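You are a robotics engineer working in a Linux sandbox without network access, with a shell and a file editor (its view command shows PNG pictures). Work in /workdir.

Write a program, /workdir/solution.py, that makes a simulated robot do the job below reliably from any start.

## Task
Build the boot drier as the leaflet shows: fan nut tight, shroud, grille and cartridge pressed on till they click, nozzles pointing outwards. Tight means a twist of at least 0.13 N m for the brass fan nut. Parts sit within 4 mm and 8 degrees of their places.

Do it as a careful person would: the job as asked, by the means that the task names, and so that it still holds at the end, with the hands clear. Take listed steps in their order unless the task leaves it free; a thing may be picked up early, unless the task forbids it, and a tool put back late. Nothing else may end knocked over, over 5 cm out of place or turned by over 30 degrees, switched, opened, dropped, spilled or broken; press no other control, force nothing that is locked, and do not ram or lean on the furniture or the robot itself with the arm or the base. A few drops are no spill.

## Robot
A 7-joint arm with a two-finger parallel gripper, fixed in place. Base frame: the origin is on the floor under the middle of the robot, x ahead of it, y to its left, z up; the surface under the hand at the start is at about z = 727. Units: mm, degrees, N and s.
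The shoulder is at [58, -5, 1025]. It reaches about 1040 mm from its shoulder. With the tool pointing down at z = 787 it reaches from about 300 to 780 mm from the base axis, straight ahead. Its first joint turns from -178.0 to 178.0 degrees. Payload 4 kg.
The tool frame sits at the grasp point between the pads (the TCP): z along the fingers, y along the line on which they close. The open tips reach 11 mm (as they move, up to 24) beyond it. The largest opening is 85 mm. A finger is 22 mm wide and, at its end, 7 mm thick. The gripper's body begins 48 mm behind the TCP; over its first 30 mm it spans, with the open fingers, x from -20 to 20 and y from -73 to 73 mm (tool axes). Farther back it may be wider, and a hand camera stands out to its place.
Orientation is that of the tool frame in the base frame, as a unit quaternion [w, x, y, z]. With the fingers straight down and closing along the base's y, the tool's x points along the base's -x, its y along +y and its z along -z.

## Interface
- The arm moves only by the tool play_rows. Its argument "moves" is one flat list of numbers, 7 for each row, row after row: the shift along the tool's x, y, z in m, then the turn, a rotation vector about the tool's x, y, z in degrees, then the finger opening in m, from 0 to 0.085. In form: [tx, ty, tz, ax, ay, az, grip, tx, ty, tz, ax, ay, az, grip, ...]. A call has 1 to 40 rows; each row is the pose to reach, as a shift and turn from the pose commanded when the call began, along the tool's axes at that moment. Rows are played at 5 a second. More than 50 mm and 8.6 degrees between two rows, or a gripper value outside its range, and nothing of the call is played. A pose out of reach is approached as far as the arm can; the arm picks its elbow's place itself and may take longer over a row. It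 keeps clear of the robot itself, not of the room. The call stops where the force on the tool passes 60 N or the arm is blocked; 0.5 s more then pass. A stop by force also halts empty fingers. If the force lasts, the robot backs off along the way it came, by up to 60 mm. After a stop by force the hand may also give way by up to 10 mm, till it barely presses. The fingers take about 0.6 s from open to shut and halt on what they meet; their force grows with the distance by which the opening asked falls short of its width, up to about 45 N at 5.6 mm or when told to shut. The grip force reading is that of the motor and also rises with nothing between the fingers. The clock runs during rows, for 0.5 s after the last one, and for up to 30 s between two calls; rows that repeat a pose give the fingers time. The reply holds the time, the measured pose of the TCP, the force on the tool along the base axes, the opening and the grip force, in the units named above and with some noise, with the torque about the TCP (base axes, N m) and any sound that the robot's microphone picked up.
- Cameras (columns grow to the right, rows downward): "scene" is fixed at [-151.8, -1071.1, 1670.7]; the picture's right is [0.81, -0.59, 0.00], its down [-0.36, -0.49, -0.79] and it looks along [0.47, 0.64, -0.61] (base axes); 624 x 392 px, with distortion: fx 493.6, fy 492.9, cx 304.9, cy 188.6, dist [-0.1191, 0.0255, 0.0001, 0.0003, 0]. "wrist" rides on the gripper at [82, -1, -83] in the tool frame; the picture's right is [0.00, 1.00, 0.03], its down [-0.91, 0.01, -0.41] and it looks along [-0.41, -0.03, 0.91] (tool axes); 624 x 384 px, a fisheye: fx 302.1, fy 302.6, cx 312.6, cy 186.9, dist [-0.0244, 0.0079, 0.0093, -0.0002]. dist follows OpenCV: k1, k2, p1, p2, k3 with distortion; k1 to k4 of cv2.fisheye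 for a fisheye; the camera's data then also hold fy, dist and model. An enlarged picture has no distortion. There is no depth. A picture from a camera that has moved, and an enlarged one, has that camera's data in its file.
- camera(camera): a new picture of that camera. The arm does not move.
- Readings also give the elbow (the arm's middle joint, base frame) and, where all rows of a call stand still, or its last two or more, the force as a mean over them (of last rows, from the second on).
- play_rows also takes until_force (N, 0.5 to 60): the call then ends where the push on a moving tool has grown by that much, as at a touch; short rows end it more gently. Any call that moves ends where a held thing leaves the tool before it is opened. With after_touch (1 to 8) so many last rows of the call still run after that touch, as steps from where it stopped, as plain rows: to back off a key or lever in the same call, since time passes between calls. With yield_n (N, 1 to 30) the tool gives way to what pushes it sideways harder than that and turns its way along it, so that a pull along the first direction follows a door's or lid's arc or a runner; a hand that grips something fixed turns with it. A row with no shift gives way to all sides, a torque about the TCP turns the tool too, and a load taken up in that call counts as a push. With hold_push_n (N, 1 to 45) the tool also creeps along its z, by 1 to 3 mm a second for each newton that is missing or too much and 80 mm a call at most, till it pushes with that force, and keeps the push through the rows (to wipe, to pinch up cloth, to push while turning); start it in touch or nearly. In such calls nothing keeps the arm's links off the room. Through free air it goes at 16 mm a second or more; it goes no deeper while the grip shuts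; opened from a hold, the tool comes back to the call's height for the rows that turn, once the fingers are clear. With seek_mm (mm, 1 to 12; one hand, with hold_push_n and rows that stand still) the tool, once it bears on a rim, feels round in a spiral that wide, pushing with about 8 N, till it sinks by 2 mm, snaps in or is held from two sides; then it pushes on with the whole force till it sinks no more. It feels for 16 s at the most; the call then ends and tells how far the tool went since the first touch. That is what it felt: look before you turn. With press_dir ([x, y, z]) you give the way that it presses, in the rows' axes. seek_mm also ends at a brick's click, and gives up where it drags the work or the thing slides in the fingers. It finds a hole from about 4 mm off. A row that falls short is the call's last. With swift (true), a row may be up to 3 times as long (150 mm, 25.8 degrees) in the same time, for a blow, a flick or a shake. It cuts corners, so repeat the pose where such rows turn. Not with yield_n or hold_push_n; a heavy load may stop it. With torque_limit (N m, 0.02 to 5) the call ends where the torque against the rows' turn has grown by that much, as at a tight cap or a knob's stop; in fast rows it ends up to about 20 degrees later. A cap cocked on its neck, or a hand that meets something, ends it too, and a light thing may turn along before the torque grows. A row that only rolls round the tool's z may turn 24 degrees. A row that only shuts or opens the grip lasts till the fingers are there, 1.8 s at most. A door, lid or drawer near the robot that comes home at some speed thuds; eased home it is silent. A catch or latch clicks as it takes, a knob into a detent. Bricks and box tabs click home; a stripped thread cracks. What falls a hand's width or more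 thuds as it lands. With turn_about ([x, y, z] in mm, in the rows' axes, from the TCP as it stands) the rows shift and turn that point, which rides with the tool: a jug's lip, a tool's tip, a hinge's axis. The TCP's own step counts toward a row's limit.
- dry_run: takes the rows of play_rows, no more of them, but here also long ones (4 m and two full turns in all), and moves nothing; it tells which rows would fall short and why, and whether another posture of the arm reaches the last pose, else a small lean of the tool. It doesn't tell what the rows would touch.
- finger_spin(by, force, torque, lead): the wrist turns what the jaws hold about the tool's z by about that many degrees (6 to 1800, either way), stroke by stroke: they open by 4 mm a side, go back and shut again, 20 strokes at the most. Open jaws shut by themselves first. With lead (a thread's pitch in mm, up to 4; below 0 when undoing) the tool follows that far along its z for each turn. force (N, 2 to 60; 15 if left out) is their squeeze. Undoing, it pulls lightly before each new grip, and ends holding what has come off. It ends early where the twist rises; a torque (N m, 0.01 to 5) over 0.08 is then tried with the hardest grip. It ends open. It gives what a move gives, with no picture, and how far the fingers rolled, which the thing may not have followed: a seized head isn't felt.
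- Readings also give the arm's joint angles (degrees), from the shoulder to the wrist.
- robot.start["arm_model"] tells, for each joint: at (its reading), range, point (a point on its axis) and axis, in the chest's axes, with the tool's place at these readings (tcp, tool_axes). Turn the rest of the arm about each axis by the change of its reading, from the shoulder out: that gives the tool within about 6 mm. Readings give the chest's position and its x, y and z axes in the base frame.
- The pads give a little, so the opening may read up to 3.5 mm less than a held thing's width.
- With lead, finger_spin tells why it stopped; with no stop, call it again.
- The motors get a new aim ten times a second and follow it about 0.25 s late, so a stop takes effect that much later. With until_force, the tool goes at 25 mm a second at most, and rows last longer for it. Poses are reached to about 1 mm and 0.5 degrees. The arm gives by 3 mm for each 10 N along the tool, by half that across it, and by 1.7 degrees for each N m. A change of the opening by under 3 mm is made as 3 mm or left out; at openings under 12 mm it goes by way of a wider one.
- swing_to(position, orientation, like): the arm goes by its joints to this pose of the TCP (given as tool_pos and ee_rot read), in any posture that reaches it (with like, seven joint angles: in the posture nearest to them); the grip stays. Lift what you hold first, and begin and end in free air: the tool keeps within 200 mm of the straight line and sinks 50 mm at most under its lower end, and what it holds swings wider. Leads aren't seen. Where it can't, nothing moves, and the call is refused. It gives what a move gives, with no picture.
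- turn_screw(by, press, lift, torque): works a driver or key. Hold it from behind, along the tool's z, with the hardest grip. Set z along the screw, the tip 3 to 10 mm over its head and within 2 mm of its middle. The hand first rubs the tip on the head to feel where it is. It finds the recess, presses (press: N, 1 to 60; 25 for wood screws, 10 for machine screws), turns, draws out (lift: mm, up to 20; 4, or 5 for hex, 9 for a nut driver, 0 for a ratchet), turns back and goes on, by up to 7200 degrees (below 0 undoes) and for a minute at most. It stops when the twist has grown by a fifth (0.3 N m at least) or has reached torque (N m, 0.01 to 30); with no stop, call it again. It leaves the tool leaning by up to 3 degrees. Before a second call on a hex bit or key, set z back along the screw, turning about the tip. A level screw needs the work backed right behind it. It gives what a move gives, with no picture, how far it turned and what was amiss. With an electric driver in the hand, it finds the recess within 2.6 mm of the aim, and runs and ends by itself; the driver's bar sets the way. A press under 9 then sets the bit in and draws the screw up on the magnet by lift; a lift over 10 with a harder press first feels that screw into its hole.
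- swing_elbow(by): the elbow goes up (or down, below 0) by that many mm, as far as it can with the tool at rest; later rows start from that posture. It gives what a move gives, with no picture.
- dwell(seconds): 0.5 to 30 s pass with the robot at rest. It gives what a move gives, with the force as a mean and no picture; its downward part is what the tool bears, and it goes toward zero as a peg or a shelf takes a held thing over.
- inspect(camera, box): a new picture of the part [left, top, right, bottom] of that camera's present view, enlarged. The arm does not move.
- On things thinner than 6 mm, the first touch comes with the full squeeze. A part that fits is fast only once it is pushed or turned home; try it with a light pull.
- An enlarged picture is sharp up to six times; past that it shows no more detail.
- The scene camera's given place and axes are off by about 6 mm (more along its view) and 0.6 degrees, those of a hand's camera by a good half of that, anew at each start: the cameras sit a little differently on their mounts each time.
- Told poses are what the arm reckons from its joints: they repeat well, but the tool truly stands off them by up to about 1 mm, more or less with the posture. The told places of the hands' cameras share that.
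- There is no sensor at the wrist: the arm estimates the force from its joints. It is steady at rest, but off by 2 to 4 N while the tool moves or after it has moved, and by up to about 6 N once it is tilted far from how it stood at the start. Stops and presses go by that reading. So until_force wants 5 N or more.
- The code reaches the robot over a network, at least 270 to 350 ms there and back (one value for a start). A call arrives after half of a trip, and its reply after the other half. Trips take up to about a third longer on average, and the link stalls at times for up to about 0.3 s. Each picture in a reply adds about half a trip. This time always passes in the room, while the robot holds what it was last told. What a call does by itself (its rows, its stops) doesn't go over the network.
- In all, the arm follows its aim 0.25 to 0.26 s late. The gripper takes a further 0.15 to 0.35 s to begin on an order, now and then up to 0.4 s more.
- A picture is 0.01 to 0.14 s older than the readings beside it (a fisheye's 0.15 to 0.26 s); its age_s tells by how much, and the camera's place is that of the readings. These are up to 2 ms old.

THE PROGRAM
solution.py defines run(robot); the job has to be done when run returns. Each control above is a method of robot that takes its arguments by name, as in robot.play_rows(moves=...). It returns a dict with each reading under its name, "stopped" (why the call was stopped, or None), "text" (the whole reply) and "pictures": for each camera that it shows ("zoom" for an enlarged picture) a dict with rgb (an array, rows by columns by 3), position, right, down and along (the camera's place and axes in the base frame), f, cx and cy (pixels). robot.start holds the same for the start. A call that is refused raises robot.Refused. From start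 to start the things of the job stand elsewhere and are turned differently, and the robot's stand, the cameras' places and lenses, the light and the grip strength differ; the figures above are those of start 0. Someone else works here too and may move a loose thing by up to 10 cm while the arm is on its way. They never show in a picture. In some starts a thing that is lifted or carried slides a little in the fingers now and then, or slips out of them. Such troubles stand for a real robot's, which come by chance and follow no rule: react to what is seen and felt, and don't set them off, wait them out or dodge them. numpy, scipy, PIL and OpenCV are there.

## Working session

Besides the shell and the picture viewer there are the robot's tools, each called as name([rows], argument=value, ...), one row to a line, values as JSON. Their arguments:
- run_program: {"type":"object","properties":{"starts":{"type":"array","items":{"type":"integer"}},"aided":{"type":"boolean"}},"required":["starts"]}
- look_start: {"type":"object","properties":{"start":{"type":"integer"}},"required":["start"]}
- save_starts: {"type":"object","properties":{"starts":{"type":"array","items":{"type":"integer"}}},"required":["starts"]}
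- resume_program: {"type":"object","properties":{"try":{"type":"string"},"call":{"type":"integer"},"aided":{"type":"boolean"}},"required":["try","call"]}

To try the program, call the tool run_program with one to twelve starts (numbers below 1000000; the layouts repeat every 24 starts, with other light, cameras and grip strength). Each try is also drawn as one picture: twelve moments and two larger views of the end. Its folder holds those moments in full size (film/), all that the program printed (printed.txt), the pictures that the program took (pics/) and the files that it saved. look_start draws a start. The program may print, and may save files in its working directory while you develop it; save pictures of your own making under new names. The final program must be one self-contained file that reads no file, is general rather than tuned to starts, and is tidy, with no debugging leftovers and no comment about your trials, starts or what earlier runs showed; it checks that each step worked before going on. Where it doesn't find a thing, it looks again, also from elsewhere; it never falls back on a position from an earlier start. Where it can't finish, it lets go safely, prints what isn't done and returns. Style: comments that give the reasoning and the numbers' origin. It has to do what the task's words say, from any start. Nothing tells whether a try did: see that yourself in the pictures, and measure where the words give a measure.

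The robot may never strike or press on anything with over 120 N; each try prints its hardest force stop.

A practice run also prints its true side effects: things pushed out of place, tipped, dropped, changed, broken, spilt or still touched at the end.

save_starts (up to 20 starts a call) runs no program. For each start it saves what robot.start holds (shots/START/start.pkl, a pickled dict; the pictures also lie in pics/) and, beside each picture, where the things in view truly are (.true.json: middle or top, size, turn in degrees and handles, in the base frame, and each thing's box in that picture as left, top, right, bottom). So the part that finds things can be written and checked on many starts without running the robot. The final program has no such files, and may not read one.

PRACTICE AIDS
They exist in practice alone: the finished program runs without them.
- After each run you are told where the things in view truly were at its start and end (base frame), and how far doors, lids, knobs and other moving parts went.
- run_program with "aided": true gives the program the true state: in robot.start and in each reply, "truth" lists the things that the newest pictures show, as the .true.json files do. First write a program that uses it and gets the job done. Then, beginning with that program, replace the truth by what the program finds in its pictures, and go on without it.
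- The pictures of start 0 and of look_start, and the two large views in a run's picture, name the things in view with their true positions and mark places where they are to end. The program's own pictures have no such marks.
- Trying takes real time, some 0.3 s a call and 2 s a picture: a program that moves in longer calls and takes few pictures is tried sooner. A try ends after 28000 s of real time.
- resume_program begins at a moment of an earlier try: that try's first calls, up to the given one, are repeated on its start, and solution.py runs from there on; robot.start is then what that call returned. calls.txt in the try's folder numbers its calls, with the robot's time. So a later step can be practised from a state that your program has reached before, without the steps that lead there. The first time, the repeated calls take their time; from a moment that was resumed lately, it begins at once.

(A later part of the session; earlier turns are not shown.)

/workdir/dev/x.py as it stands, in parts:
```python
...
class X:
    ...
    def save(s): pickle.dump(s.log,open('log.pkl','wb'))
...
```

run_program(starts=[224,225,226,227,228,229,230,231,232,233,234,236])

```text
start 224: the program ran to its end; ended at 2495 s after 1055 calls; force stops 0; side effects: none; picture: runs/038_start224/film.png
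truly, at the start (base frame, mm): boot drier base middle [724.0, -28.0, 796.0], turned 77.0 degrees; grey drip dish middle [575.0, 327.0, 758.0], turned -16.0 degrees; long white duct middle [850.0, 220.0, 754.0], turned -176.0 degrees; short yellow duct middle [641.0, 210.0, 786.0], turned -4.0 degrees; orange nozzle middle [768.0, -310.0, 755.0], turned 116.0 degrees; grey drip dish middle [550.0, 213.0, 758.0], turned 80.0 degrees; long white duct middle [609.0, 424.0, 796.0], turned -84.0 degrees; short yellow duct middle [727.0, 481.0, 754.0], turned 152.0 degrees; orange nozzle middle [592.0, -302.0, 801.0], turned -95.0 degrees; grey drip dish middle [426.0, 359.0, 758.0], turned -60.0 degrees; long white duct middle [723.0, 344.0, 808.0], turned 85.0 degrees; orange nozzle middle [345.0, -270.0, 763.0], turned 17.0 degrees; grey drip dish middle [394.0, 230.0, 755.0], turned 42.0 degrees; long white duct middle [647.0, 280.0, 808.0], turned 85.0 degrees; orange nozzle middle [545.0, -351.0, 769.0], turned -43.0 degrees; black fan rotor middle [504.0, -166.0, 763.0], turned -127.0 degrees
truly, at the end (base frame, mm): boot drier base middle [726.0, -28.0, 796.0], turned 77.0 degrees; grey drip dish middle [747.0, -139.0, 807.0], turned 77.0 degrees; long white duct middle [663.0, -120.0, 864.0], turned -103.0 degrees; short yellow duct middle [754.0, -140.0, 932.0], turned -103.0 degrees; orange nozzle middle [667.0, -142.0, 1005.0], turned -103.0 degrees; grey drip dish middle [660.0, -119.0, 813.0], turned 77.0 degrees; long white duct middle [709.0, 83.0, 862.0], turned -103.0 degrees; short yellow duct middle [667.0, -120.0, 937.0], turned 77.0 degrees; orange nozzle middle [753.0, -161.0, 999.0], turned -103.0 degrees; grey drip dish middle [794.0,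 63.0, 806.0], turned 77.0 degrees; long white duct middle [797.0, 63.0, 856.0], turned 77.0 degrees; orange nozzle middle [807.0, 84.0, 945.0], turned 77.0 degrees; grey drip dish middle [706.0, 84.0, 811.0], turned 77.0 degrees; long white duct middle [750.0, -140.0, 858.0], turned 77.0 degrees; orange nozzle middle [720.0, 104.0, 951.0], turned 77.0 degrees; white air filter middle [703.0, -22.0, 865.0], turned 29.0 degrees
Trouble: the cartridge is not where it was seen
The boot drier is built.

start 225: the program ran to its end; ended at 2305 s after 1060 calls; force stops 0; side effects: none; picture: runs/038_start225/film.png
truly, at the start (base frame, mm): boot drier base middle [725.0, -98.0, 783.0], turned -6.0 degrees; grey drip dish middle [531.0, 390.0, 745.0], turned 8.0 degrees; long white duct middle [773.0, 155.0, 795.0], turned -171.0 degrees; short yellow duct middle [621.0, 395.0, 773.0], turned 101.0 degrees; orange nozzle middle [733.0, -303.0, 787.0], turned -90.0 degrees; grey drip dish middle [563.0, 190.0, 745.0], turned 168.0 degrees; long white duct middle [731.0, 281.0, 795.0], turned 90.0 degrees; short yellow duct middle [661.0, 351.0, 773.0], turned 90.0 degrees; orange nozzle middle [714.0, -381.0, 754.0], turned 40.0 degrees; grey drip dish middle [417.0, 303.0, 742.0], turned -13.0 degrees; long white duct middle [661.0, 211.0, 795.0], turned 90.0 degrees; orange nozzle middle [458.0, -360.0, 754.0], turned 103.0 degrees; grey drip dish middle [437.0, 213.0, 745.0], turned 41.0 degrees; long white duct middle [661.0, 281.0, 795.0], turned 90.0 degrees; orange nozzle middle [520.0, -404.0, 754.0], turned 128.0 degrees; black fan rotor middle [532.0, 111.0, 750.0], turned 75.0 degrees
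truly, at the end (base frame, mm): boot drier base middle [726.0, -98.0, 783.0], turned -6.0 degrees; grey drip dish middle [835.0, -65.0, 794.0], turned -7.0 degrees; long white duct middle [629.0, -42.0, 849.0], turned 174.0 degrees; short yellow duct middle [631.0, -42.0, 923.0], turned -6.0 degrees; orange nozzle middle [850.0, -156.0, 934.0], turned -7.0 degrees; grey drip dish middle [619.0, -131.0, 798.0], turned -6.0 degrees; long white duct middle [836.0, -64.0, 845.0], turned 83.0 degrees; short yellow duct middle [621.0, -131.0, 923.0], turned 84.0 degrees; orange nozzle middle [610.0, -39.0, 990.0], turned 174.0 degrees; grey drip dish middle [826.0, -154.0, 794.0], turned 174.0 degrees; long white duct middle [619.0, -131.0, 849.0], turned 84.0 degrees; orange nozzle middle [859.0, -67.0, 934.0], turned -7.0 degrees; grey drip dish middle [629.0, -41.0, 798.0], turned -6.0 degrees; long white duct middle [826.0, -153.0, 845.0], turned -7.0 degrees; orange nozzle middle [600.0, -129.0, 990.0], turned 175.0 degrees; white air filter middle [730.0, -70.0, 850.0], turned -150.0 degrees
Trouble: the fan nut is not where it was seen
Trouble: the fingers did not get the fan nut
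Trouble: the filter has slipped out of the fingers
The boot drier is built.

start 226: the program ran to its end; ended at 1926 s after 869 calls; force stops 0; side effects: none; picture: runs/038_start226/film.png
truly, at the start (base frame, mm): boot drier base middle [690.0, -126.0, 797.0], turned 159.0 degrees; grey drip dish middle [542.0, 382.0, 759.0], turned -127.0 degrees; long white duct middle [771.0, 218.0, 797.0], turned -55.0 degrees; short yellow duct middle [675.0, 427.0, 787.0], turned 50.0 degrees; orange nozzle middle [688.0, -279.0, 802.0], turned -91.0 degrees; grey drip dish middle [542.0, 242.0, 759.0], turned 61.0 degrees; long white duct middle [703.0, 305.0, 809.0], turned 89.0 degrees; short yellow duct middle [633.0, 307.0, 787.0], turned 89.0 degrees; orange nozzle middle [595.0, -388.0, 768.0], turned -66.0 degrees; grey drip dish middle [390.0, 409.0, 756.0], turned 0.0 degrees; long white duct middle [632.0, 237.0, 809.0], turned 89.0 degrees; orange nozzle middle [538.0, -275.0, 802.0], turned -91.0 degrees; grey drip dish middle [394.0, 234.0, 758.0], turned -41.0 degrees; long white duct middle [635.0, 377.0, 809.0], turned 89.0 degrees; orange nozzle middle [450.0, -263.0, 802.0], turned -9.0 degrees; black fan rotor middle [515.0, 157.0, 764.0], turned -18.0 degrees
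truly, at the end (base frame, mm): boot drier base middle [691.0, -127.0, 797.0], turned 159.0 degrees; grey drip dish middle [611.0, -47.0, 812.0], turned 159.0 degrees; long white duct middle [579.0, -131.0, 864.0], turned -111.0 degrees; short yellow duct middle [774.0, -206.0, 934.0], turned -21.0 degrees; orange nozzle middle [829.0, -130.0, 1000.0], turned -22.0 degrees; grey drip dish middle [772.0, -206.0, 809.0], turned -21.0 degrees; long white duct middle [773.0, -206.0, 860.0], turned 69.0 degrees; short yellow duct middle [807.0, -122.0, 933.0], turned -22.0 degrees; orange nozzle middle [593.0, -39.0, 953.0], turned 159.0 degrees; grey drip dish middle [804.0, -122.0, 808.0], turned 159.0 degrees; long white duct middle [612.0, -47.0, 863.0], turned 69.0 degrees; orange nozzle middle [796.0, -214.0, 1000.0], turned -20.0 degrees; grey drip dish middle [578.0, -130.0, 813.0], turned 159.0 degrees; long white duct middle [805.0, -122.0, 859.0], turned 69.0 degrees; orange nozzle middle [560.0, -123.0, 953.0], turned 159.0 degrees; white air filter middle [683.0, -152.0, 865.0], turned 106.0 degrees
The boot drier is built.

start 227: the program ran to its end; ended at 2257 s after 1018 calls; force stops 0; side effects: none; picture: runs/038_start227/film.png
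truly, at the start (base frame, mm): boot drier base middle [626.0, -39.0, 786.0], turned -72.0 degrees; grey drip dish middle [461.0, 391.0, 746.0], turned -171.0 degrees; long white duct middle [519.0, 275.0, 796.0], turned -27.0 degrees; short yellow duct middle [562.0, 393.0, 774.0], turned -55.0 degrees; orange nozzle middle [681.0, -345.0, 755.0], turned 72.0 degrees; grey drip dish middle [374.0, 77.0, 746.0], turned 121.0 degrees; long white duct middle [650.0, 286.0, 796.0], turned 95.0 degrees; short yellow duct middle [532.0, 217.0, 774.0], turned -147.0 degrees; orange nozzle middle [782.0, -372.0, 751.0], turned 110.0 degrees; grey drip dish middle [320.0, 327.0, 742.0], turned -24.0 degrees; long white duct middle [577.0, 150.0, 796.0], turned 63.0 degrees; orange nozzle middle [384.0, -363.0, 746.0], turned -34.0 degrees; grey drip dish middle [332.0, 184.0, 741.0], turned 82.0 degrees; long white duct middle [580.0, 280.0, 796.0], turned 95.0 degrees; orange nozzle middle [500.0, -421.0, 755.0], turned 97.0 degrees; black fan rotor middle [491.0, -212.0, 751.0], turned -14.0 degrees
truly, at the end (base frame, mm): boot drier base middle [627.0, -39.0, 786.0], turned -72.0 degrees; grey drip dish middle [702.0, -124.0, 799.0], turned -72.0 degrees; long white duct middle [552.0, 46.0, 850.0], turned -72.0 degrees; short yellow duct middle [638.0, 75.0, 924.0], turned -72.0 degrees; orange nozzle middle [623.0, -172.0, 939.0], turned -72.0 degrees; grey drip dish middle [616.0, -151.0, 799.0], turned -72.0 degrees; long white duct middle [637.0, 74.0, 850.0], turned 108.0 degrees; short yellow duct middle [552.0, 46.0, 924.0], turned -162.0 degrees; orange nozzle middle [546.0, 67.0, 991.0], turned 108.0 degrees; grey drip dish middle [637.0, 75.0, 799.0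], turned -72.0 degrees; long white duct middle [617.0, -151.0, 850.0], turned 108.0 degrees; orange nozzle middle [709.0, -144.0, 939.0], turned -72.0 degrees; grey drip dish middle [552.0, 47.0, 799.0], turned 108.0 degrees; long white duct middle [702.0, -123.0, 850.0], turned -162.0 degrees; orange nozzle middle [631.0, 95.0, 991.0], turned 108.0 degrees; white air filter middle [653.0, -31.0, 853.0], turned -3.0 degrees
The boot drier is built.

start 228: the program ran to its end; ended at 2232 s after 937 calls; force stops 0; side effects: none; picture: runs/038_start228/film.png
truly, at the start (base frame, mm): boot drier base middle [658.0, -88.0, 800.0], turned -77.0 degrees; grey drip dish middle [512.0, 325.0, 760.0], turned 147.0 degrees; long white duct middle [721.0, 130.0, 810.0], turned 156.0 degrees; short yellow duct middle [599.0, 349.0, 788.0], turned 0.0 degrees; orange nozzle middle [743.0, -455.0, 764.0], turned -158.0 degrees; grey drip dish middle [536.0, 136.0, 760.0], turned -70.0 degrees; long white duct middle [674.0, 239.0, 810.0], turned 90.0 degrees; short yellow duct middle [671.0, 380.0, 776.0], turned -10.0 degrees; orange nozzle middle [699.0, -391.0, 769.0], turned -125.0 degrees; grey drip dish middle [433.0, 263.0, 760.0], turned 108.0 degrees; long white duct middle [603.0, 169.0, 810.0], turned 90.0 degrees; orange nozzle middle [505.0, -349.0, 779.0], turned 32.0 degrees; grey drip dish middle [334.0, 176.0, 748.0], turned -78.0 degrees; long white duct middle [604.0, 239.0, 810.0], turned 90.0 degrees; orange nozzle middle [382.0, -369.0, 769.0], turned -5.0 degrees; black fan rotor middle [397.0, -170.0, 765.0], turned 19.0 degrees
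truly, at the end (base frame, mm): boot drier base middle [659.0, -88.0, 800.0], turned -77.0 degrees; grey drip dish middle [679.0, 24.0, 813.0], turned 103.0 degrees; long white duct middle [591.0, 3.0, 864.0], turned -167.0 degrees; short yellow duct middle [592.0, 3.0, 938.0], turned -167.0 degrees; orange nozzle middle [586.0, 24.0, 1005.0], turned 104.0 degrees; grey drip dish middle [639.0, -199.0, 813.0], turned 103.0 degrees; long white duct middle [679.0, 24.0, 864.0], turned -167.0 degrees; short yellow duct middle [679.0, 24.0, 938.0], turned 13.0 degrees; orange nozzle middle [644.0, -220.0, 953.0], turned -77.0 degrees; grey drip dish middle [727.0, -179.0, 813.0], turned 103.0 degrees; long white duct middle [639.0, -199.0, 864.0], turned 13.0 degrees; orange nozzle middle [732.0, -199.0, 953.0], turned -76.0 degrees; grey drip dish middle [591.0, 4.0, 813.0], turned 103.0 degrees; long white duct middle [726.0, -178.0, 864.0], turned -166.0 degrees; orange nozzle middle [674.0, 45.0, 1005.0], turned 103.0 degrees; white air filter middle [687.0, -81.0, 867.0], turned 49.0 degrees
Trouble: the fan rotor has slipped out of the fingers
Trouble: the drip dish is not where it was seen
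The boot drier is built.

start 229: the program ran to its end; ended at 3481 s after 1496 calls; force stops 0; side effects: none; picture: runs/038_start229/film.png
truly, at the start (base frame, mm): boot drier base middle [751.0, -135.0, 792.0], turned -109.0 degrees; grey drip dish middle [564.0, 205.0, 752.0], turned 124.0 degrees; long white duct middle [805.0, 117.0, 790.0], turned -28.0 degrees; short yellow duct middle [654.0, 109.0, 780.0], turned 92.0 degrees; orange nozzle middle [825.0, -408.0, 755.0], turned 73.0 degrees; grey drip dish middle [543.0, 86.0, 752.0], turned -109.0 degrees; long white duct middle [570.0, 294.0, 802.0], turned 25.0 degrees; short yellow duct middle [697.0, 297.0, 780.0], turned -87.0 degrees; orange nozzle middle [663.0, -405.0, 794.0], turned -88.0 degrees; grey drip dish middle [409.0, 249.0, 749.0], turned -13.0 degrees; long white duct middle [720.0, 251.0, 802.0], turned 92.0 degrees; orange nozzle middle [572.0, -444.0, 761.0], turned -152.0 degrees; grey drip dish middle [400.0, 96.0, 748.0], turned 132.0 degrees; long white duct middle [652.0, 179.0, 802.0], turned 92.0 degrees; orange nozzle middle [415.0, -452.0, 755.0], turned -13.0 degrees; black fan rotor middle [590.0, -3.0, 757.0], turned 76.0 degrees
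truly, at the end (base frame, mm): boot drier base middle [751.0, -135.0, 792.0], turned -109.0 degrees; grey drip dish middle [743.0, -21.0, 805.0], turned 71.0 degrees; long white duct middle [743.0, -22.0, 856.0], turned 71.0 degrees; short yellow duct middle [828.0, -52.0, 930.0], turned 160.0 degrees; orange nozzle middle [667.0, -239.0, 945.0], turned -109.0 degrees; grey drip dish middle [759.0, -248.0, 805.0], turned 71.0 degrees; long white duct middle [674.0, -218.0, 856.0], turned -109.0 degrees; short yellow duct middle [743.0, -22.0, 930.0], turned -109.0 degrees; orange nozzle middle [835.0, -31.0, 997.0], turned 70.0 degrees; grey drip dish middle [828.0, -51.0, 805.0], turned 71.0 degrees; long white duct middle [828.0, -52.0, 856.0], turned -19.0 degrees; orange nozzle middle [752.0, -268.0, 945.0], turned -110.0 degrees; grey drip dish middle [674.0, -218.0, 805.0], turned -110.0 degrees; long white duct middle [759.0, -248.0, 856.0], turned 70.0 degrees; orange nozzle middle [750.0, -1.0, 997.0], turned 71.0 degrees; white air filter middle [778.0, -144.0, 859.0], turned 68.0 degrees
Trouble: no filter was found that the hand can take
Trouble: no filter was found that the hand can take
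Trouble: stopped in row 3: the force on the tool changed by as much as was asked; the commanded pose now lies on the row's line, as far along as the tool got
The boot drier is built.

start 230: the program ran to its end; ended at 1884 s after 873 calls; force stops 0; side effects: none; picture: runs/038_start230/film.png
truly, at the start (base frame, mm): boot drier base middle [644.0, -219.0, 798.0], turned -94.0 degrees; grey drip dish middle [594.0, 183.0, 758.0], turned 161.0 degrees; long white duct middle [818.0, 15.0, 796.0], turned -33.0 degrees; short yellow duct middle [669.0, 113.0, 786.0], turned 85.0 degrees; orange nozzle middle [798.0, -448.0, 755.0], turned 161.0 degrees; grey drip dish middle [571.0, 87.0, 758.0], turned 134.0 degrees; long white duct middle [689.0, 233.0, 808.0], turned -35.0 degrees; short yellow duct middle [675.0, 183.0, 786.0], turned 85.0 degrees; orange nozzle middle [617.0, -469.0, 800.0], turned -95.0 degrees; grey drip dish middle [490.0, 192.0, 758.0], turned 50.0 degrees; long white duct middle [663.0, 43.0, 808.0], turned 85.0 degrees; orange nozzle middle [527.0, -532.0, 774.0], turned -116.0 degrees; grey drip dish middle [399.0, 106.0, 752.0], turned 28.0 degrees; long white duct middle [744.0, 177.0, 808.0], turned 85.0 degrees; orange nozzle middle [403.0, -519.0, 767.0], turned 123.0 degrees; black fan rotor middle [479.0, -45.0, 763.0], turned 160.0 degrees
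truly, at the end (base frame, mm): boot drier base middle [646.0, -217.0, 798.0], turned -94.0 degrees; grey drip dish middle [684.0, -324.0, 811.0], turned 86.0 degrees; long white duct middle [595.0, -318.0, 862.0], turned -4.0 degrees; short yellow duct middle [608.0, -111.0, 936.0], turned 87.0 degrees; orange nozzle middle [610.0, -89.0, 1003.0], turned 87.0 degrees; grey drip dish middle [595.0, -318.0, 811.0], turned 87.0 degrees; long white duct middle [608.0, -111.0, 862.0], turned -4.0 degrees; short yellow duct middle [698.0, -116.0, 936.0], turned 176.0 degrees; orange nozzle middle [684.0, -346.0, 951.0], turned -94.0 degrees; grey drip dish middle [698.0, -117.0, 811.0], turned 86.0 degrees; long white duct middle [698.0, -116.0, 862.0], turned 86.0 degrees; orange nozzle middle [594.0, -340.0, 951.0], turned -94.0 degrees; grey drip dish middle [608.0, -111.0, 811.0], turned -94.0 degrees; long white duct middle [685.0, -324.0, 862.0], turned 86.0 degrees; orange nozzle middle [700.0, -94.0, 1003.0], turned 86.0 degrees; white air filter middle [674.0, -219.0, 865.0], turned -179.0 degrees
The boot drier is built.

start 231: the program ran to its end; ended at 2393 s after 1001 calls; force stops 0; side effects: none; picture: runs/038_start231/film.png
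truly, at the start (base frame, mm): boot drier base middle [669.0, -86.0, 793.0], turned -86.0 degrees; grey drip dish middle [545.0, 307.0, 753.0], turned 37.0 degrees; long white duct middle [739.0, 134.0, 803.0], turned -46.0 degrees; short yellow duct middle [675.0, 378.0, 760.0], turned 34.0 degrees; orange nozzle middle [676.0, -392.0, 762.0], turned -108.0 degrees; grey drip dish middle [568.0, 155.0, 753.0], turned 51.0 degrees; long white duct middle [712.0, 248.0, 803.0], turned 93.0 degrees; short yellow duct middle [545.0, 460.0, 749.0], turned -170.0 degrees; orange nozzle middle [800.0, -399.0, 762.0], turned -1.0 degrees; grey drip dish middle [386.0, 319.0, 749.0], turned -119.0 degrees; long white duct middle [646.0, 174.0, 803.0], turned 93.0 degrees; orange nozzle middle [559.0, -328.0, 770.0], turned 96.0 degrees; grey drip dish middle [464.0, 166.0, 753.0], turned -100.0 degrees; long white duct middle [642.0, 244.0, 803.0], turned 93.0 degrees; orange nozzle middle [472.0, -447.0, 762.0], turned -60.0 degrees; black fan rotor middle [477.0, 42.0, 758.0], turned -12.0 degrees
truly, at the end (base frame, mm): boot drier base middle [670.0, -85.0, 793.0], turned -86.0 degrees; grey drip dish middle [722.0, -186.0, 806.0], turned 94.0 degrees; long white duct middle [619.0, 15.0, 857.0], turned -86.0 degrees; short yellow duct middle [619.0, 16.0, 931.0], turned 3.0 degrees; orange nozzle middle [707.0, 43.0, 999.0], turned 95.0 degrees; grey drip dish middle [709.0, 21.0, 806.0], turned -86.0 degrees; long white duct middle [708.0, 21.0, 857.0], turned 94.0 degrees; short yellow duct middle [709.0, 21.0, 931.0], turned 5.0 degrees; orange nozzle middle [617.0, 37.0, 999.0], turned 93.0 degrees; grey drip dish middle [633.0, -193.0, 806.0], turned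 94.0 degrees; long white duct middle [632.0, -192.0, 857.0], turned 94.0 degrees; orange nozzle middle [724.0, -208.0, 947.0], turned -86.0 degrees; grey drip dish middle [619.0, 15.0, 806.0], turned -86.0 degrees; long white duct middle [722.0, -186.0, 857.0], turned 94.0 degrees; orange nozzle middle [633.0, -213.0, 947.0], turned -86.0 degrees; white air filter middle [698.0, -83.0, 861.0], turned 14.0 degrees
Trouble: the fingers did not get the filter
Trouble: the fingers did not get the filter
Trouble: the fingers did not get the filter
The boot drier is built.

start 232: the program ran to its end; ended at 2138 s after 946 calls; force stops 0; side effects: none; picture: runs/038_start232/film.png
truly, at the start (base frame, mm): boot drier base middle [648.0, -135.0, 790.0], turned -100.0 degrees; grey drip dish middle [547.0, 237.0, 750.0], turned -85.0 degrees; long white duct middle [779.0, 94.0, 800.0], turned 148.0 degrees; short yellow duct middle [666.0, 93.0, 778.0], turned 89.0 degrees; orange nozzle middle [828.0, -428.0, 747.0], turned 107.0 degrees; grey drip dish middle [578.0, 116.0, 750.0], turned 173.0 degrees; long white duct middle [738.0, 232.0, 800.0], turned 89.0 degrees; short yellow duct middle [672.0, 274.0, 778.0], turned -45.0 degrees; orange nozzle middle [646.0, -564.0, 759.0], turned -109.0 degrees; grey drip dish middle [404.0, 254.0, 745.0], turned -143.0 degrees; long white duct middle [737.0, 162.0, 800.0], turned 89.0 degrees; orange nozzle middle [600.0, -433.0, 769.0], turned 46.0 degrees; grey drip dish middle [460.0, 154.0, 750.0], turned -152.0 degrees; long white duct middle [667.0, 163.0, 800.0], turned 89.0 degrees; orange nozzle middle [470.0, -529.0, 759.0], turned -158.0 degrees; black fan rotor middle [503.0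, 13.0, 755.0], turned -68.0 degrees
truly, at the end (base frame, mm): boot drier base middle [648.0, -135.0, 790.0], turned -100.0 degrees; grey drip dish middle [622.0, -24.0, 803.0], turned 79.0 degrees; long white duct middle [623.0, -24.0, 854.0], turned 80.0 degrees; short yellow duct middle [711.0, -40.0, 928.0], turned -10.0 degrees; orange nozzle middle [581.0, -251.0, 943.0], turned -100.0 degrees; grey drip dish middle [674.0, -245.0, 803.0], turned -100.0 degrees; long white duct middle [674.0, -246.0, 854.0], turned 80.0 degrees; short yellow duct middle [623.0, -25.0, 928.0], turned -100.0 degrees; orange nozzle middle [716.0, -18.0, 995.0], turned 80.0 degrees; grey drip dish middle [584.0, -229.0, 803.0], turned 80.0 degrees; long white duct middle [585.0, -229.0, 854.0], turned 80.0 degrees; orange nozzle middle [670.0, -267.0, 943.0], turned -100.0 degrees; grey drip dish middle [711.0, -41.0, 803.0], turned -100.0 degrees; long white duct middle [711.0, -41.0, 854.0], turned 80.0 degrees; orange nozzle middle [627.0, -3.0, 995.0], turned 80.0 degrees; white air filter middle [675.0, -140.0, 857.0], turned -98.0 degrees
Trouble: the fingers did not get the drip dish
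Trouble: the nozzle has slipped out of the fingers
The boot drier is built.

start 233: the program ran to its end; ended at 2005 s after 895 calls; force stops 0; side effects: none; picture: runs/038_start233/film.png
truly, at the start (base frame, mm): boot drier base middle [687.0, -78.0, 799.0], turned -101.0 degrees; grey drip dish middle [591.0, 362.0, 759.0], turned -107.0 degrees; long white duct middle [802.0, 128.0, 809.0], turned 81.0 degrees; short yellow duct middle [647.0, 294.0, 787.0], turned -36.0 degrees; orange nozzle middle [730.0, -440.0, 768.0], turned -52.0 degrees; grey drip dish middle [625.0, 179.0, 759.0], turned 35.0 degrees; long white duct middle [747.0, 369.0, 809.0], turned -41.0 degrees; short yellow duct middle [651.0, 387.0, 787.0], turned 16.0 degrees; orange nozzle middle [653.0, -325.0, 802.0], turned -96.0 degrees; grey drip dish middle [470.0, 366.0, 755.0], turned 39.0 degrees; long white duct middle [713.0, 185.0, 809.0], turned 175.0 degrees; orange nozzle middle [578.0, -317.0, 802.0], turned -96.0 degrees; grey drip dish middle [459.0, 234.0, 754.0], turned -103.0 degrees; long white duct middle [720.0, 255.0, 809.0], turned 84.0 degrees; orange nozzle middle [397.0, -338.0, 763.0], turned 64.0 degrees; black fan rotor middle [531.0, 93.0, 764.0], turned 4.0 degrees
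truly, at the end (base frame, mm): boot drier base middle [687.0, -78.0, 799.0], turned -101.0 degrees; grey drip dish middle [623.0, -171.0, 812.0], turned 79.0 degrees; long white duct middle [663.0, 33.0, 863.0], turned 79.0 degrees; short yellow duct middle [663.0, 34.0, 937.0], turned 169.0 degrees; orange nozzle middle [619.0, -193.0, 953.0], turned -101.0 degrees; grey drip dish middle [752.0, 16.0, 812.0], turned -101.0 degrees; long white duct middle [623.0, -171.0, 863.0], turned -101.0 degrees; short yellow duct middle [751.0, 16.0, 937.0], turned -12.0 degrees; orange nozzle middle [667.0, 55.0, 1005.0], turned 79.0 degrees; grey drip dish middle [711.0, -189.0, 812.0], turned -101.0 degrees; long white duct middle [711.0, -189.0, 863.0], turned 169.0 degrees; orange nozzle middle [706.0, -211.0, 953.0], turned -101.0 degrees; grey drip dish middle [663.0, 34.0, 812.0], turned -101.0 degrees; long white duct middle [751.0, 15.0, 863.0], turned 79.0 degrees; orange nozzle middle [755.0, 37.0, 1005.0], turned 78.0 degrees; white air filter middle [715.0, -83.0, 867.0], turned -100.0 degrees
The boot drier is built.

start 234: the program ran to its end; ended at 2445 s after 1049 calls; force stops 0; side effects: none; picture: runs/038_start234/film.png
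truly, at the start (base frame, mm): boot drier base middle [634.0, -127.0, 797.0], turned 81.0 degrees; grey drip dish middle [521.0, 278.0, 757.0], turned -20.0 degrees; long white duct middle [769.0, 125.0, 795.0], turned -4.0 degrees; short yellow duct middle [671.0, 320.0, 785.0], turned 30.0 degrees; orange nozzle middle [764.0, -373.0, 754.0], turned -169.0 degrees; grey drip dish middle [540.0, 160.0, 757.0], turned -56.0 degrees; long white duct middle [695.0, 204.0, 807.0], turned 86.0 degrees; short yellow duct middle [620.0, 139.0, 785.0], turned 86.0 degrees; orange nozzle middle [673.0, -497.0, 766.0], turned 6.0 degrees; grey drip dish middle [424.0, 295.0, 757.0], turned 61.0 degrees; long white duct middle [630.0, 279.0, 807.0], turned 86.0 degrees; orange nozzle middle [504.0, -422.0, 766.0], turned 59.0 degrees; grey drip dish middle [441.0, 124.0, 757.0], turned 64.0 degrees; long white duct middle [625.0, 209.0, 807.0], turned 86.0 degrees; orange nozzle middle [386.0, -375.0, 766.0], turned 1.0 degrees; black fan rotor middle [467.0, 38.0, 762.0], turned 46.0 degrees
truly, at the end (base frame, mm): boot drier base middle [634.0, -126.0, 797.0], turned 81.0 degrees; grey drip dish middle [662.0, -236.0, 810.0], turned -99.0 degrees; long white duct middle [606.0, -16.0, 861.0], turned -100.0 degrees; short yellow duct middle [573.0, -221.0, 935.0], turned -99.0 degrees; orange nozzle middle [570.0, -243.0, 1002.0], turned -99.0 degrees; grey drip dish middle [607.0, -16.0, 810.0], turned -99.0 degrees; long white duct middle [573.0, -221.0, 861.0], turned 81.0 degrees; short yellow duct middle [662.0, -236.0, 935.0], turned 170.0 degrees; orange nozzle middle [610.0, 5.0, 950.0], turned 80.0 degrees; grey drip dish middle [573.0, -222.0, 810.0],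 turned -99.0 degrees; long white duct middle [662.0, -236.0, 861.0], turned -100.0 degrees; orange nozzle middle [699.0, -9.0, 950.0], turned 81.0 degrees; grey drip dish middle [695.0, -31.0, 810.0], turned 81.0 degrees; long white duct middle [695.0, -31.0, 861.0], turned 171.0 degrees; orange nozzle middle [658.0, -258.0, 1002.0], turned -100.0 degrees; white air filter middle [606.0, -121.0, 864.0], turned 6.0 degrees
The boot drier is built.

start 236: the program ran to its end; ended at 1997 s after 880 calls; force stops 0; side effects: none; picture: runs/038_start236/film.png
truly, at the start (base frame, mm): boot drier base middle [672.0, -196.0, 794.0], turned -3.0 degrees; grey drip dish middle [541.0, 226.0, 756.0], turned 157.0 degrees; long white duct middle [625.0, 9.0, 806.0], turned -144.0 degrees; short yellow duct middle [674.0, 347.0, 772.0], turned 134.0 degrees; orange nozzle middle [686.0, -382.0, 798.0], turned -91.0 degrees; grey drip dish middle [543.0, 109.0, 756.0], turned 83.0 degrees; long white duct middle [693.0, 202.0, 806.0], turned 89.0 degrees; short yellow duct middle [596.0, 404.0, 752.0], turned -135.0 degrees; orange nozzle middle [611.0, -381.0, 798.0], turned -91.0 degrees; grey drip dish middle [414.0, 285.0, 756.0], turned -148.0 degrees; long white duct middle [622.0, 133.0, 806.0], turned 89.0 degrees; orange nozzle middle [621.0, -503.0, 765.0], turned -90.0 degrees; grey drip dish middle [425.0, 103.0, 756.0], turned 177.0 degrees; long white duct middle [623.0, 203.0, 806.0], turned 89.0 degrees; orange nozzle middle [417.0, -476.0, 765.0], turned 120.0 degrees; black fan rotor middle [538.0, 2.0, 761.0], turned 127.0 degrees
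truly, at the end (base frame, mm): boot drier base middle [673.0, -196.0, 794.0], turned -3.0 degrees; grey drip dish middle [567.0, -235.0, 809.0], turned -3.0 degrees; long white duct middle [572.0, -146.0, 860.0], turned 176.0 degrees; short yellow duct middle [569.0, -236.0, 934.0], turned 86.0 degrees; orange nozzle middle [799.0, -248.0, 945.0], turned -3.0 degrees; grey drip dish middle [779.0, -156.0, 805.0], turned -3.0 degrees; long white duct middle [780.0, -156.0, 856.0], turned -4.0 degrees; short yellow duct middle [574.0, -145.0, 934.0], turned -4.0 degrees; orange nozzle middle [804.0, -157.0, 945.0], turned -4.0 degrees; grey drip dish middle [572.0, -146.0, 809.0], turned 177.0 degrees; long white duct middle [568.0, -236.0, 860.0], turned 87.0 degrees; orange nozzle middle [549.0, -235.0, 1001.0], turned 176.0 degrees; grey drip dish middle [775.0, -247.0, 805.0], turned -3.0 degrees; long white duct middle [776.0, -247.0, 856.0], turned -3.0 degrees; orange nozzle middle [553.0, -144.0, 1001.0], turned 176.0 degrees; white air filter middle [676.0, -168.0, 861.0], turned 104.0 degrees
The boot drier is built.
```

```bash
cd /workdir && cmp solution.py old/final_038.py && echo same && wc -l solution.py && ls runs | tail -15 && ls runs/038_start229 runs/038_start229/film && grep -nE "open\(|DBG|imwrite|pickle|truth|np\.save|\.load" solution.py | head
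```

```text
same
2401 solution.py
035_start200
036_start200
037_start200
038_start224
038_start225
038_start226
038_start227
038_start228
038_start229
038_start230
038_start231
038_start232
038_start233
038_start234
038_start236
runs/038_start229:
calls.txt
film
film.png
pics
printed.txt
solution.py

runs/038_start229/film:
00_0s.png
01_72s.png
02_168s.png
03_310s.png
04_482s.png
05_940s.png
06_1159s.png
07_1597s.png
08_1966s.png
09_2417s.png
10_3300s.png
11_3481s.png
1093:    def in_the_open(self, points):
1554:        def room_if_open(shape, T):
1559:            return room_if_open(hand(min(round(width + 3.5 * play), 96)).tips, tool) > 1
1576:            if best or any(room_if_open(hand(opening).shape, blend(tool, aside, share)) < 1.5
1838:        self.load, self.in_hand, self.width = None, np.eye(4), 0
1844:        if self.load:
1845:            self.load.pose = self.arm.pose @ self.in_hand
1847:                self.scene.parts.remove(self.load)
1848:                self.scene.lost += [Thing(self.load.kind, self.stance.part)] if self.stance else []
1849:                trouble, self.load = f'the {self.load.kind.name} has slipped out of the fingers', None
```

```bash
cd /workdir && for d in runs/038_start*; do echo "== $d"; cat $d/printed.txt | tail -15; done
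```

```text
== runs/038_start224
Trouble: the cartridge is not where it was seen
The boot drier is built.
== runs/038_start225
Trouble: the fan nut is not where it was seen
Trouble: the fingers did not get the fan nut
Trouble: the filter has slipped out of the fingers
The boot drier is built.
== runs/038_start226
The boot drier is built.
== runs/038_start227
The boot drier is built.
== runs/038_start228
Trouble: the fan rotor has slipped out of the fingers
Trouble: the drip dish is not where it was seen
The boot drier is built.
== runs/038_start229
Trouble: no filter was found that the hand can take
Trouble: no filter was found that the hand can take
Trouble: stopped in row 3: the force on the tool changed by as much as was asked; the commanded pose now lies on the row's line, as far along as the tool got
The boot drier is built.
== runs/038_start230
The boot drier is built.
== runs/038_start231
Trouble: the fingers did not get the filter
Trouble: the fingers did not get the filter
Trouble: the fingers did not get the filter
The boot drier is built.
== runs/038_start232
Trouble: the fingers did not get the drip dish
Trouble: the nozzle has slipped out of the fingers
The boot drier is built.
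== runs/038_start233
The boot drier is built.
== runs/038_start234
The boot drier is built.
== runs/038_start236
The boot drier is built.
```

```bash
cd /workdir && python3 -c "
from PIL import Image, ImageDraw
import glob
fs=sorted(glob.glob('runs/038_start*/film/11_*.png'))
ims=[Image.open(f).convert('RGB') for f in fs]
print([i.size for i in ims])
w,h=ims[0].size
M=Image.new('RGB',(w*3,h*4))
for k,(f,i) in enumerate(zip(fs,ims)):
    ImageDraw.Draw(i).text((5,5),f.split('/')[1],fill=(255,255,0))
    M.paste(i,((k%3)*w,(k//3)*h))
M.save('/tmp/last038.png'); print(M.size)
"
```

```text
[(640, 400), (640, 400), (640, 400), (640, 400), (640, 400), (640, 400), (640, 400), (640, 400), (640, 400), (640, 400), (640, 400), (640, 400)]
(1920, 1600)
```

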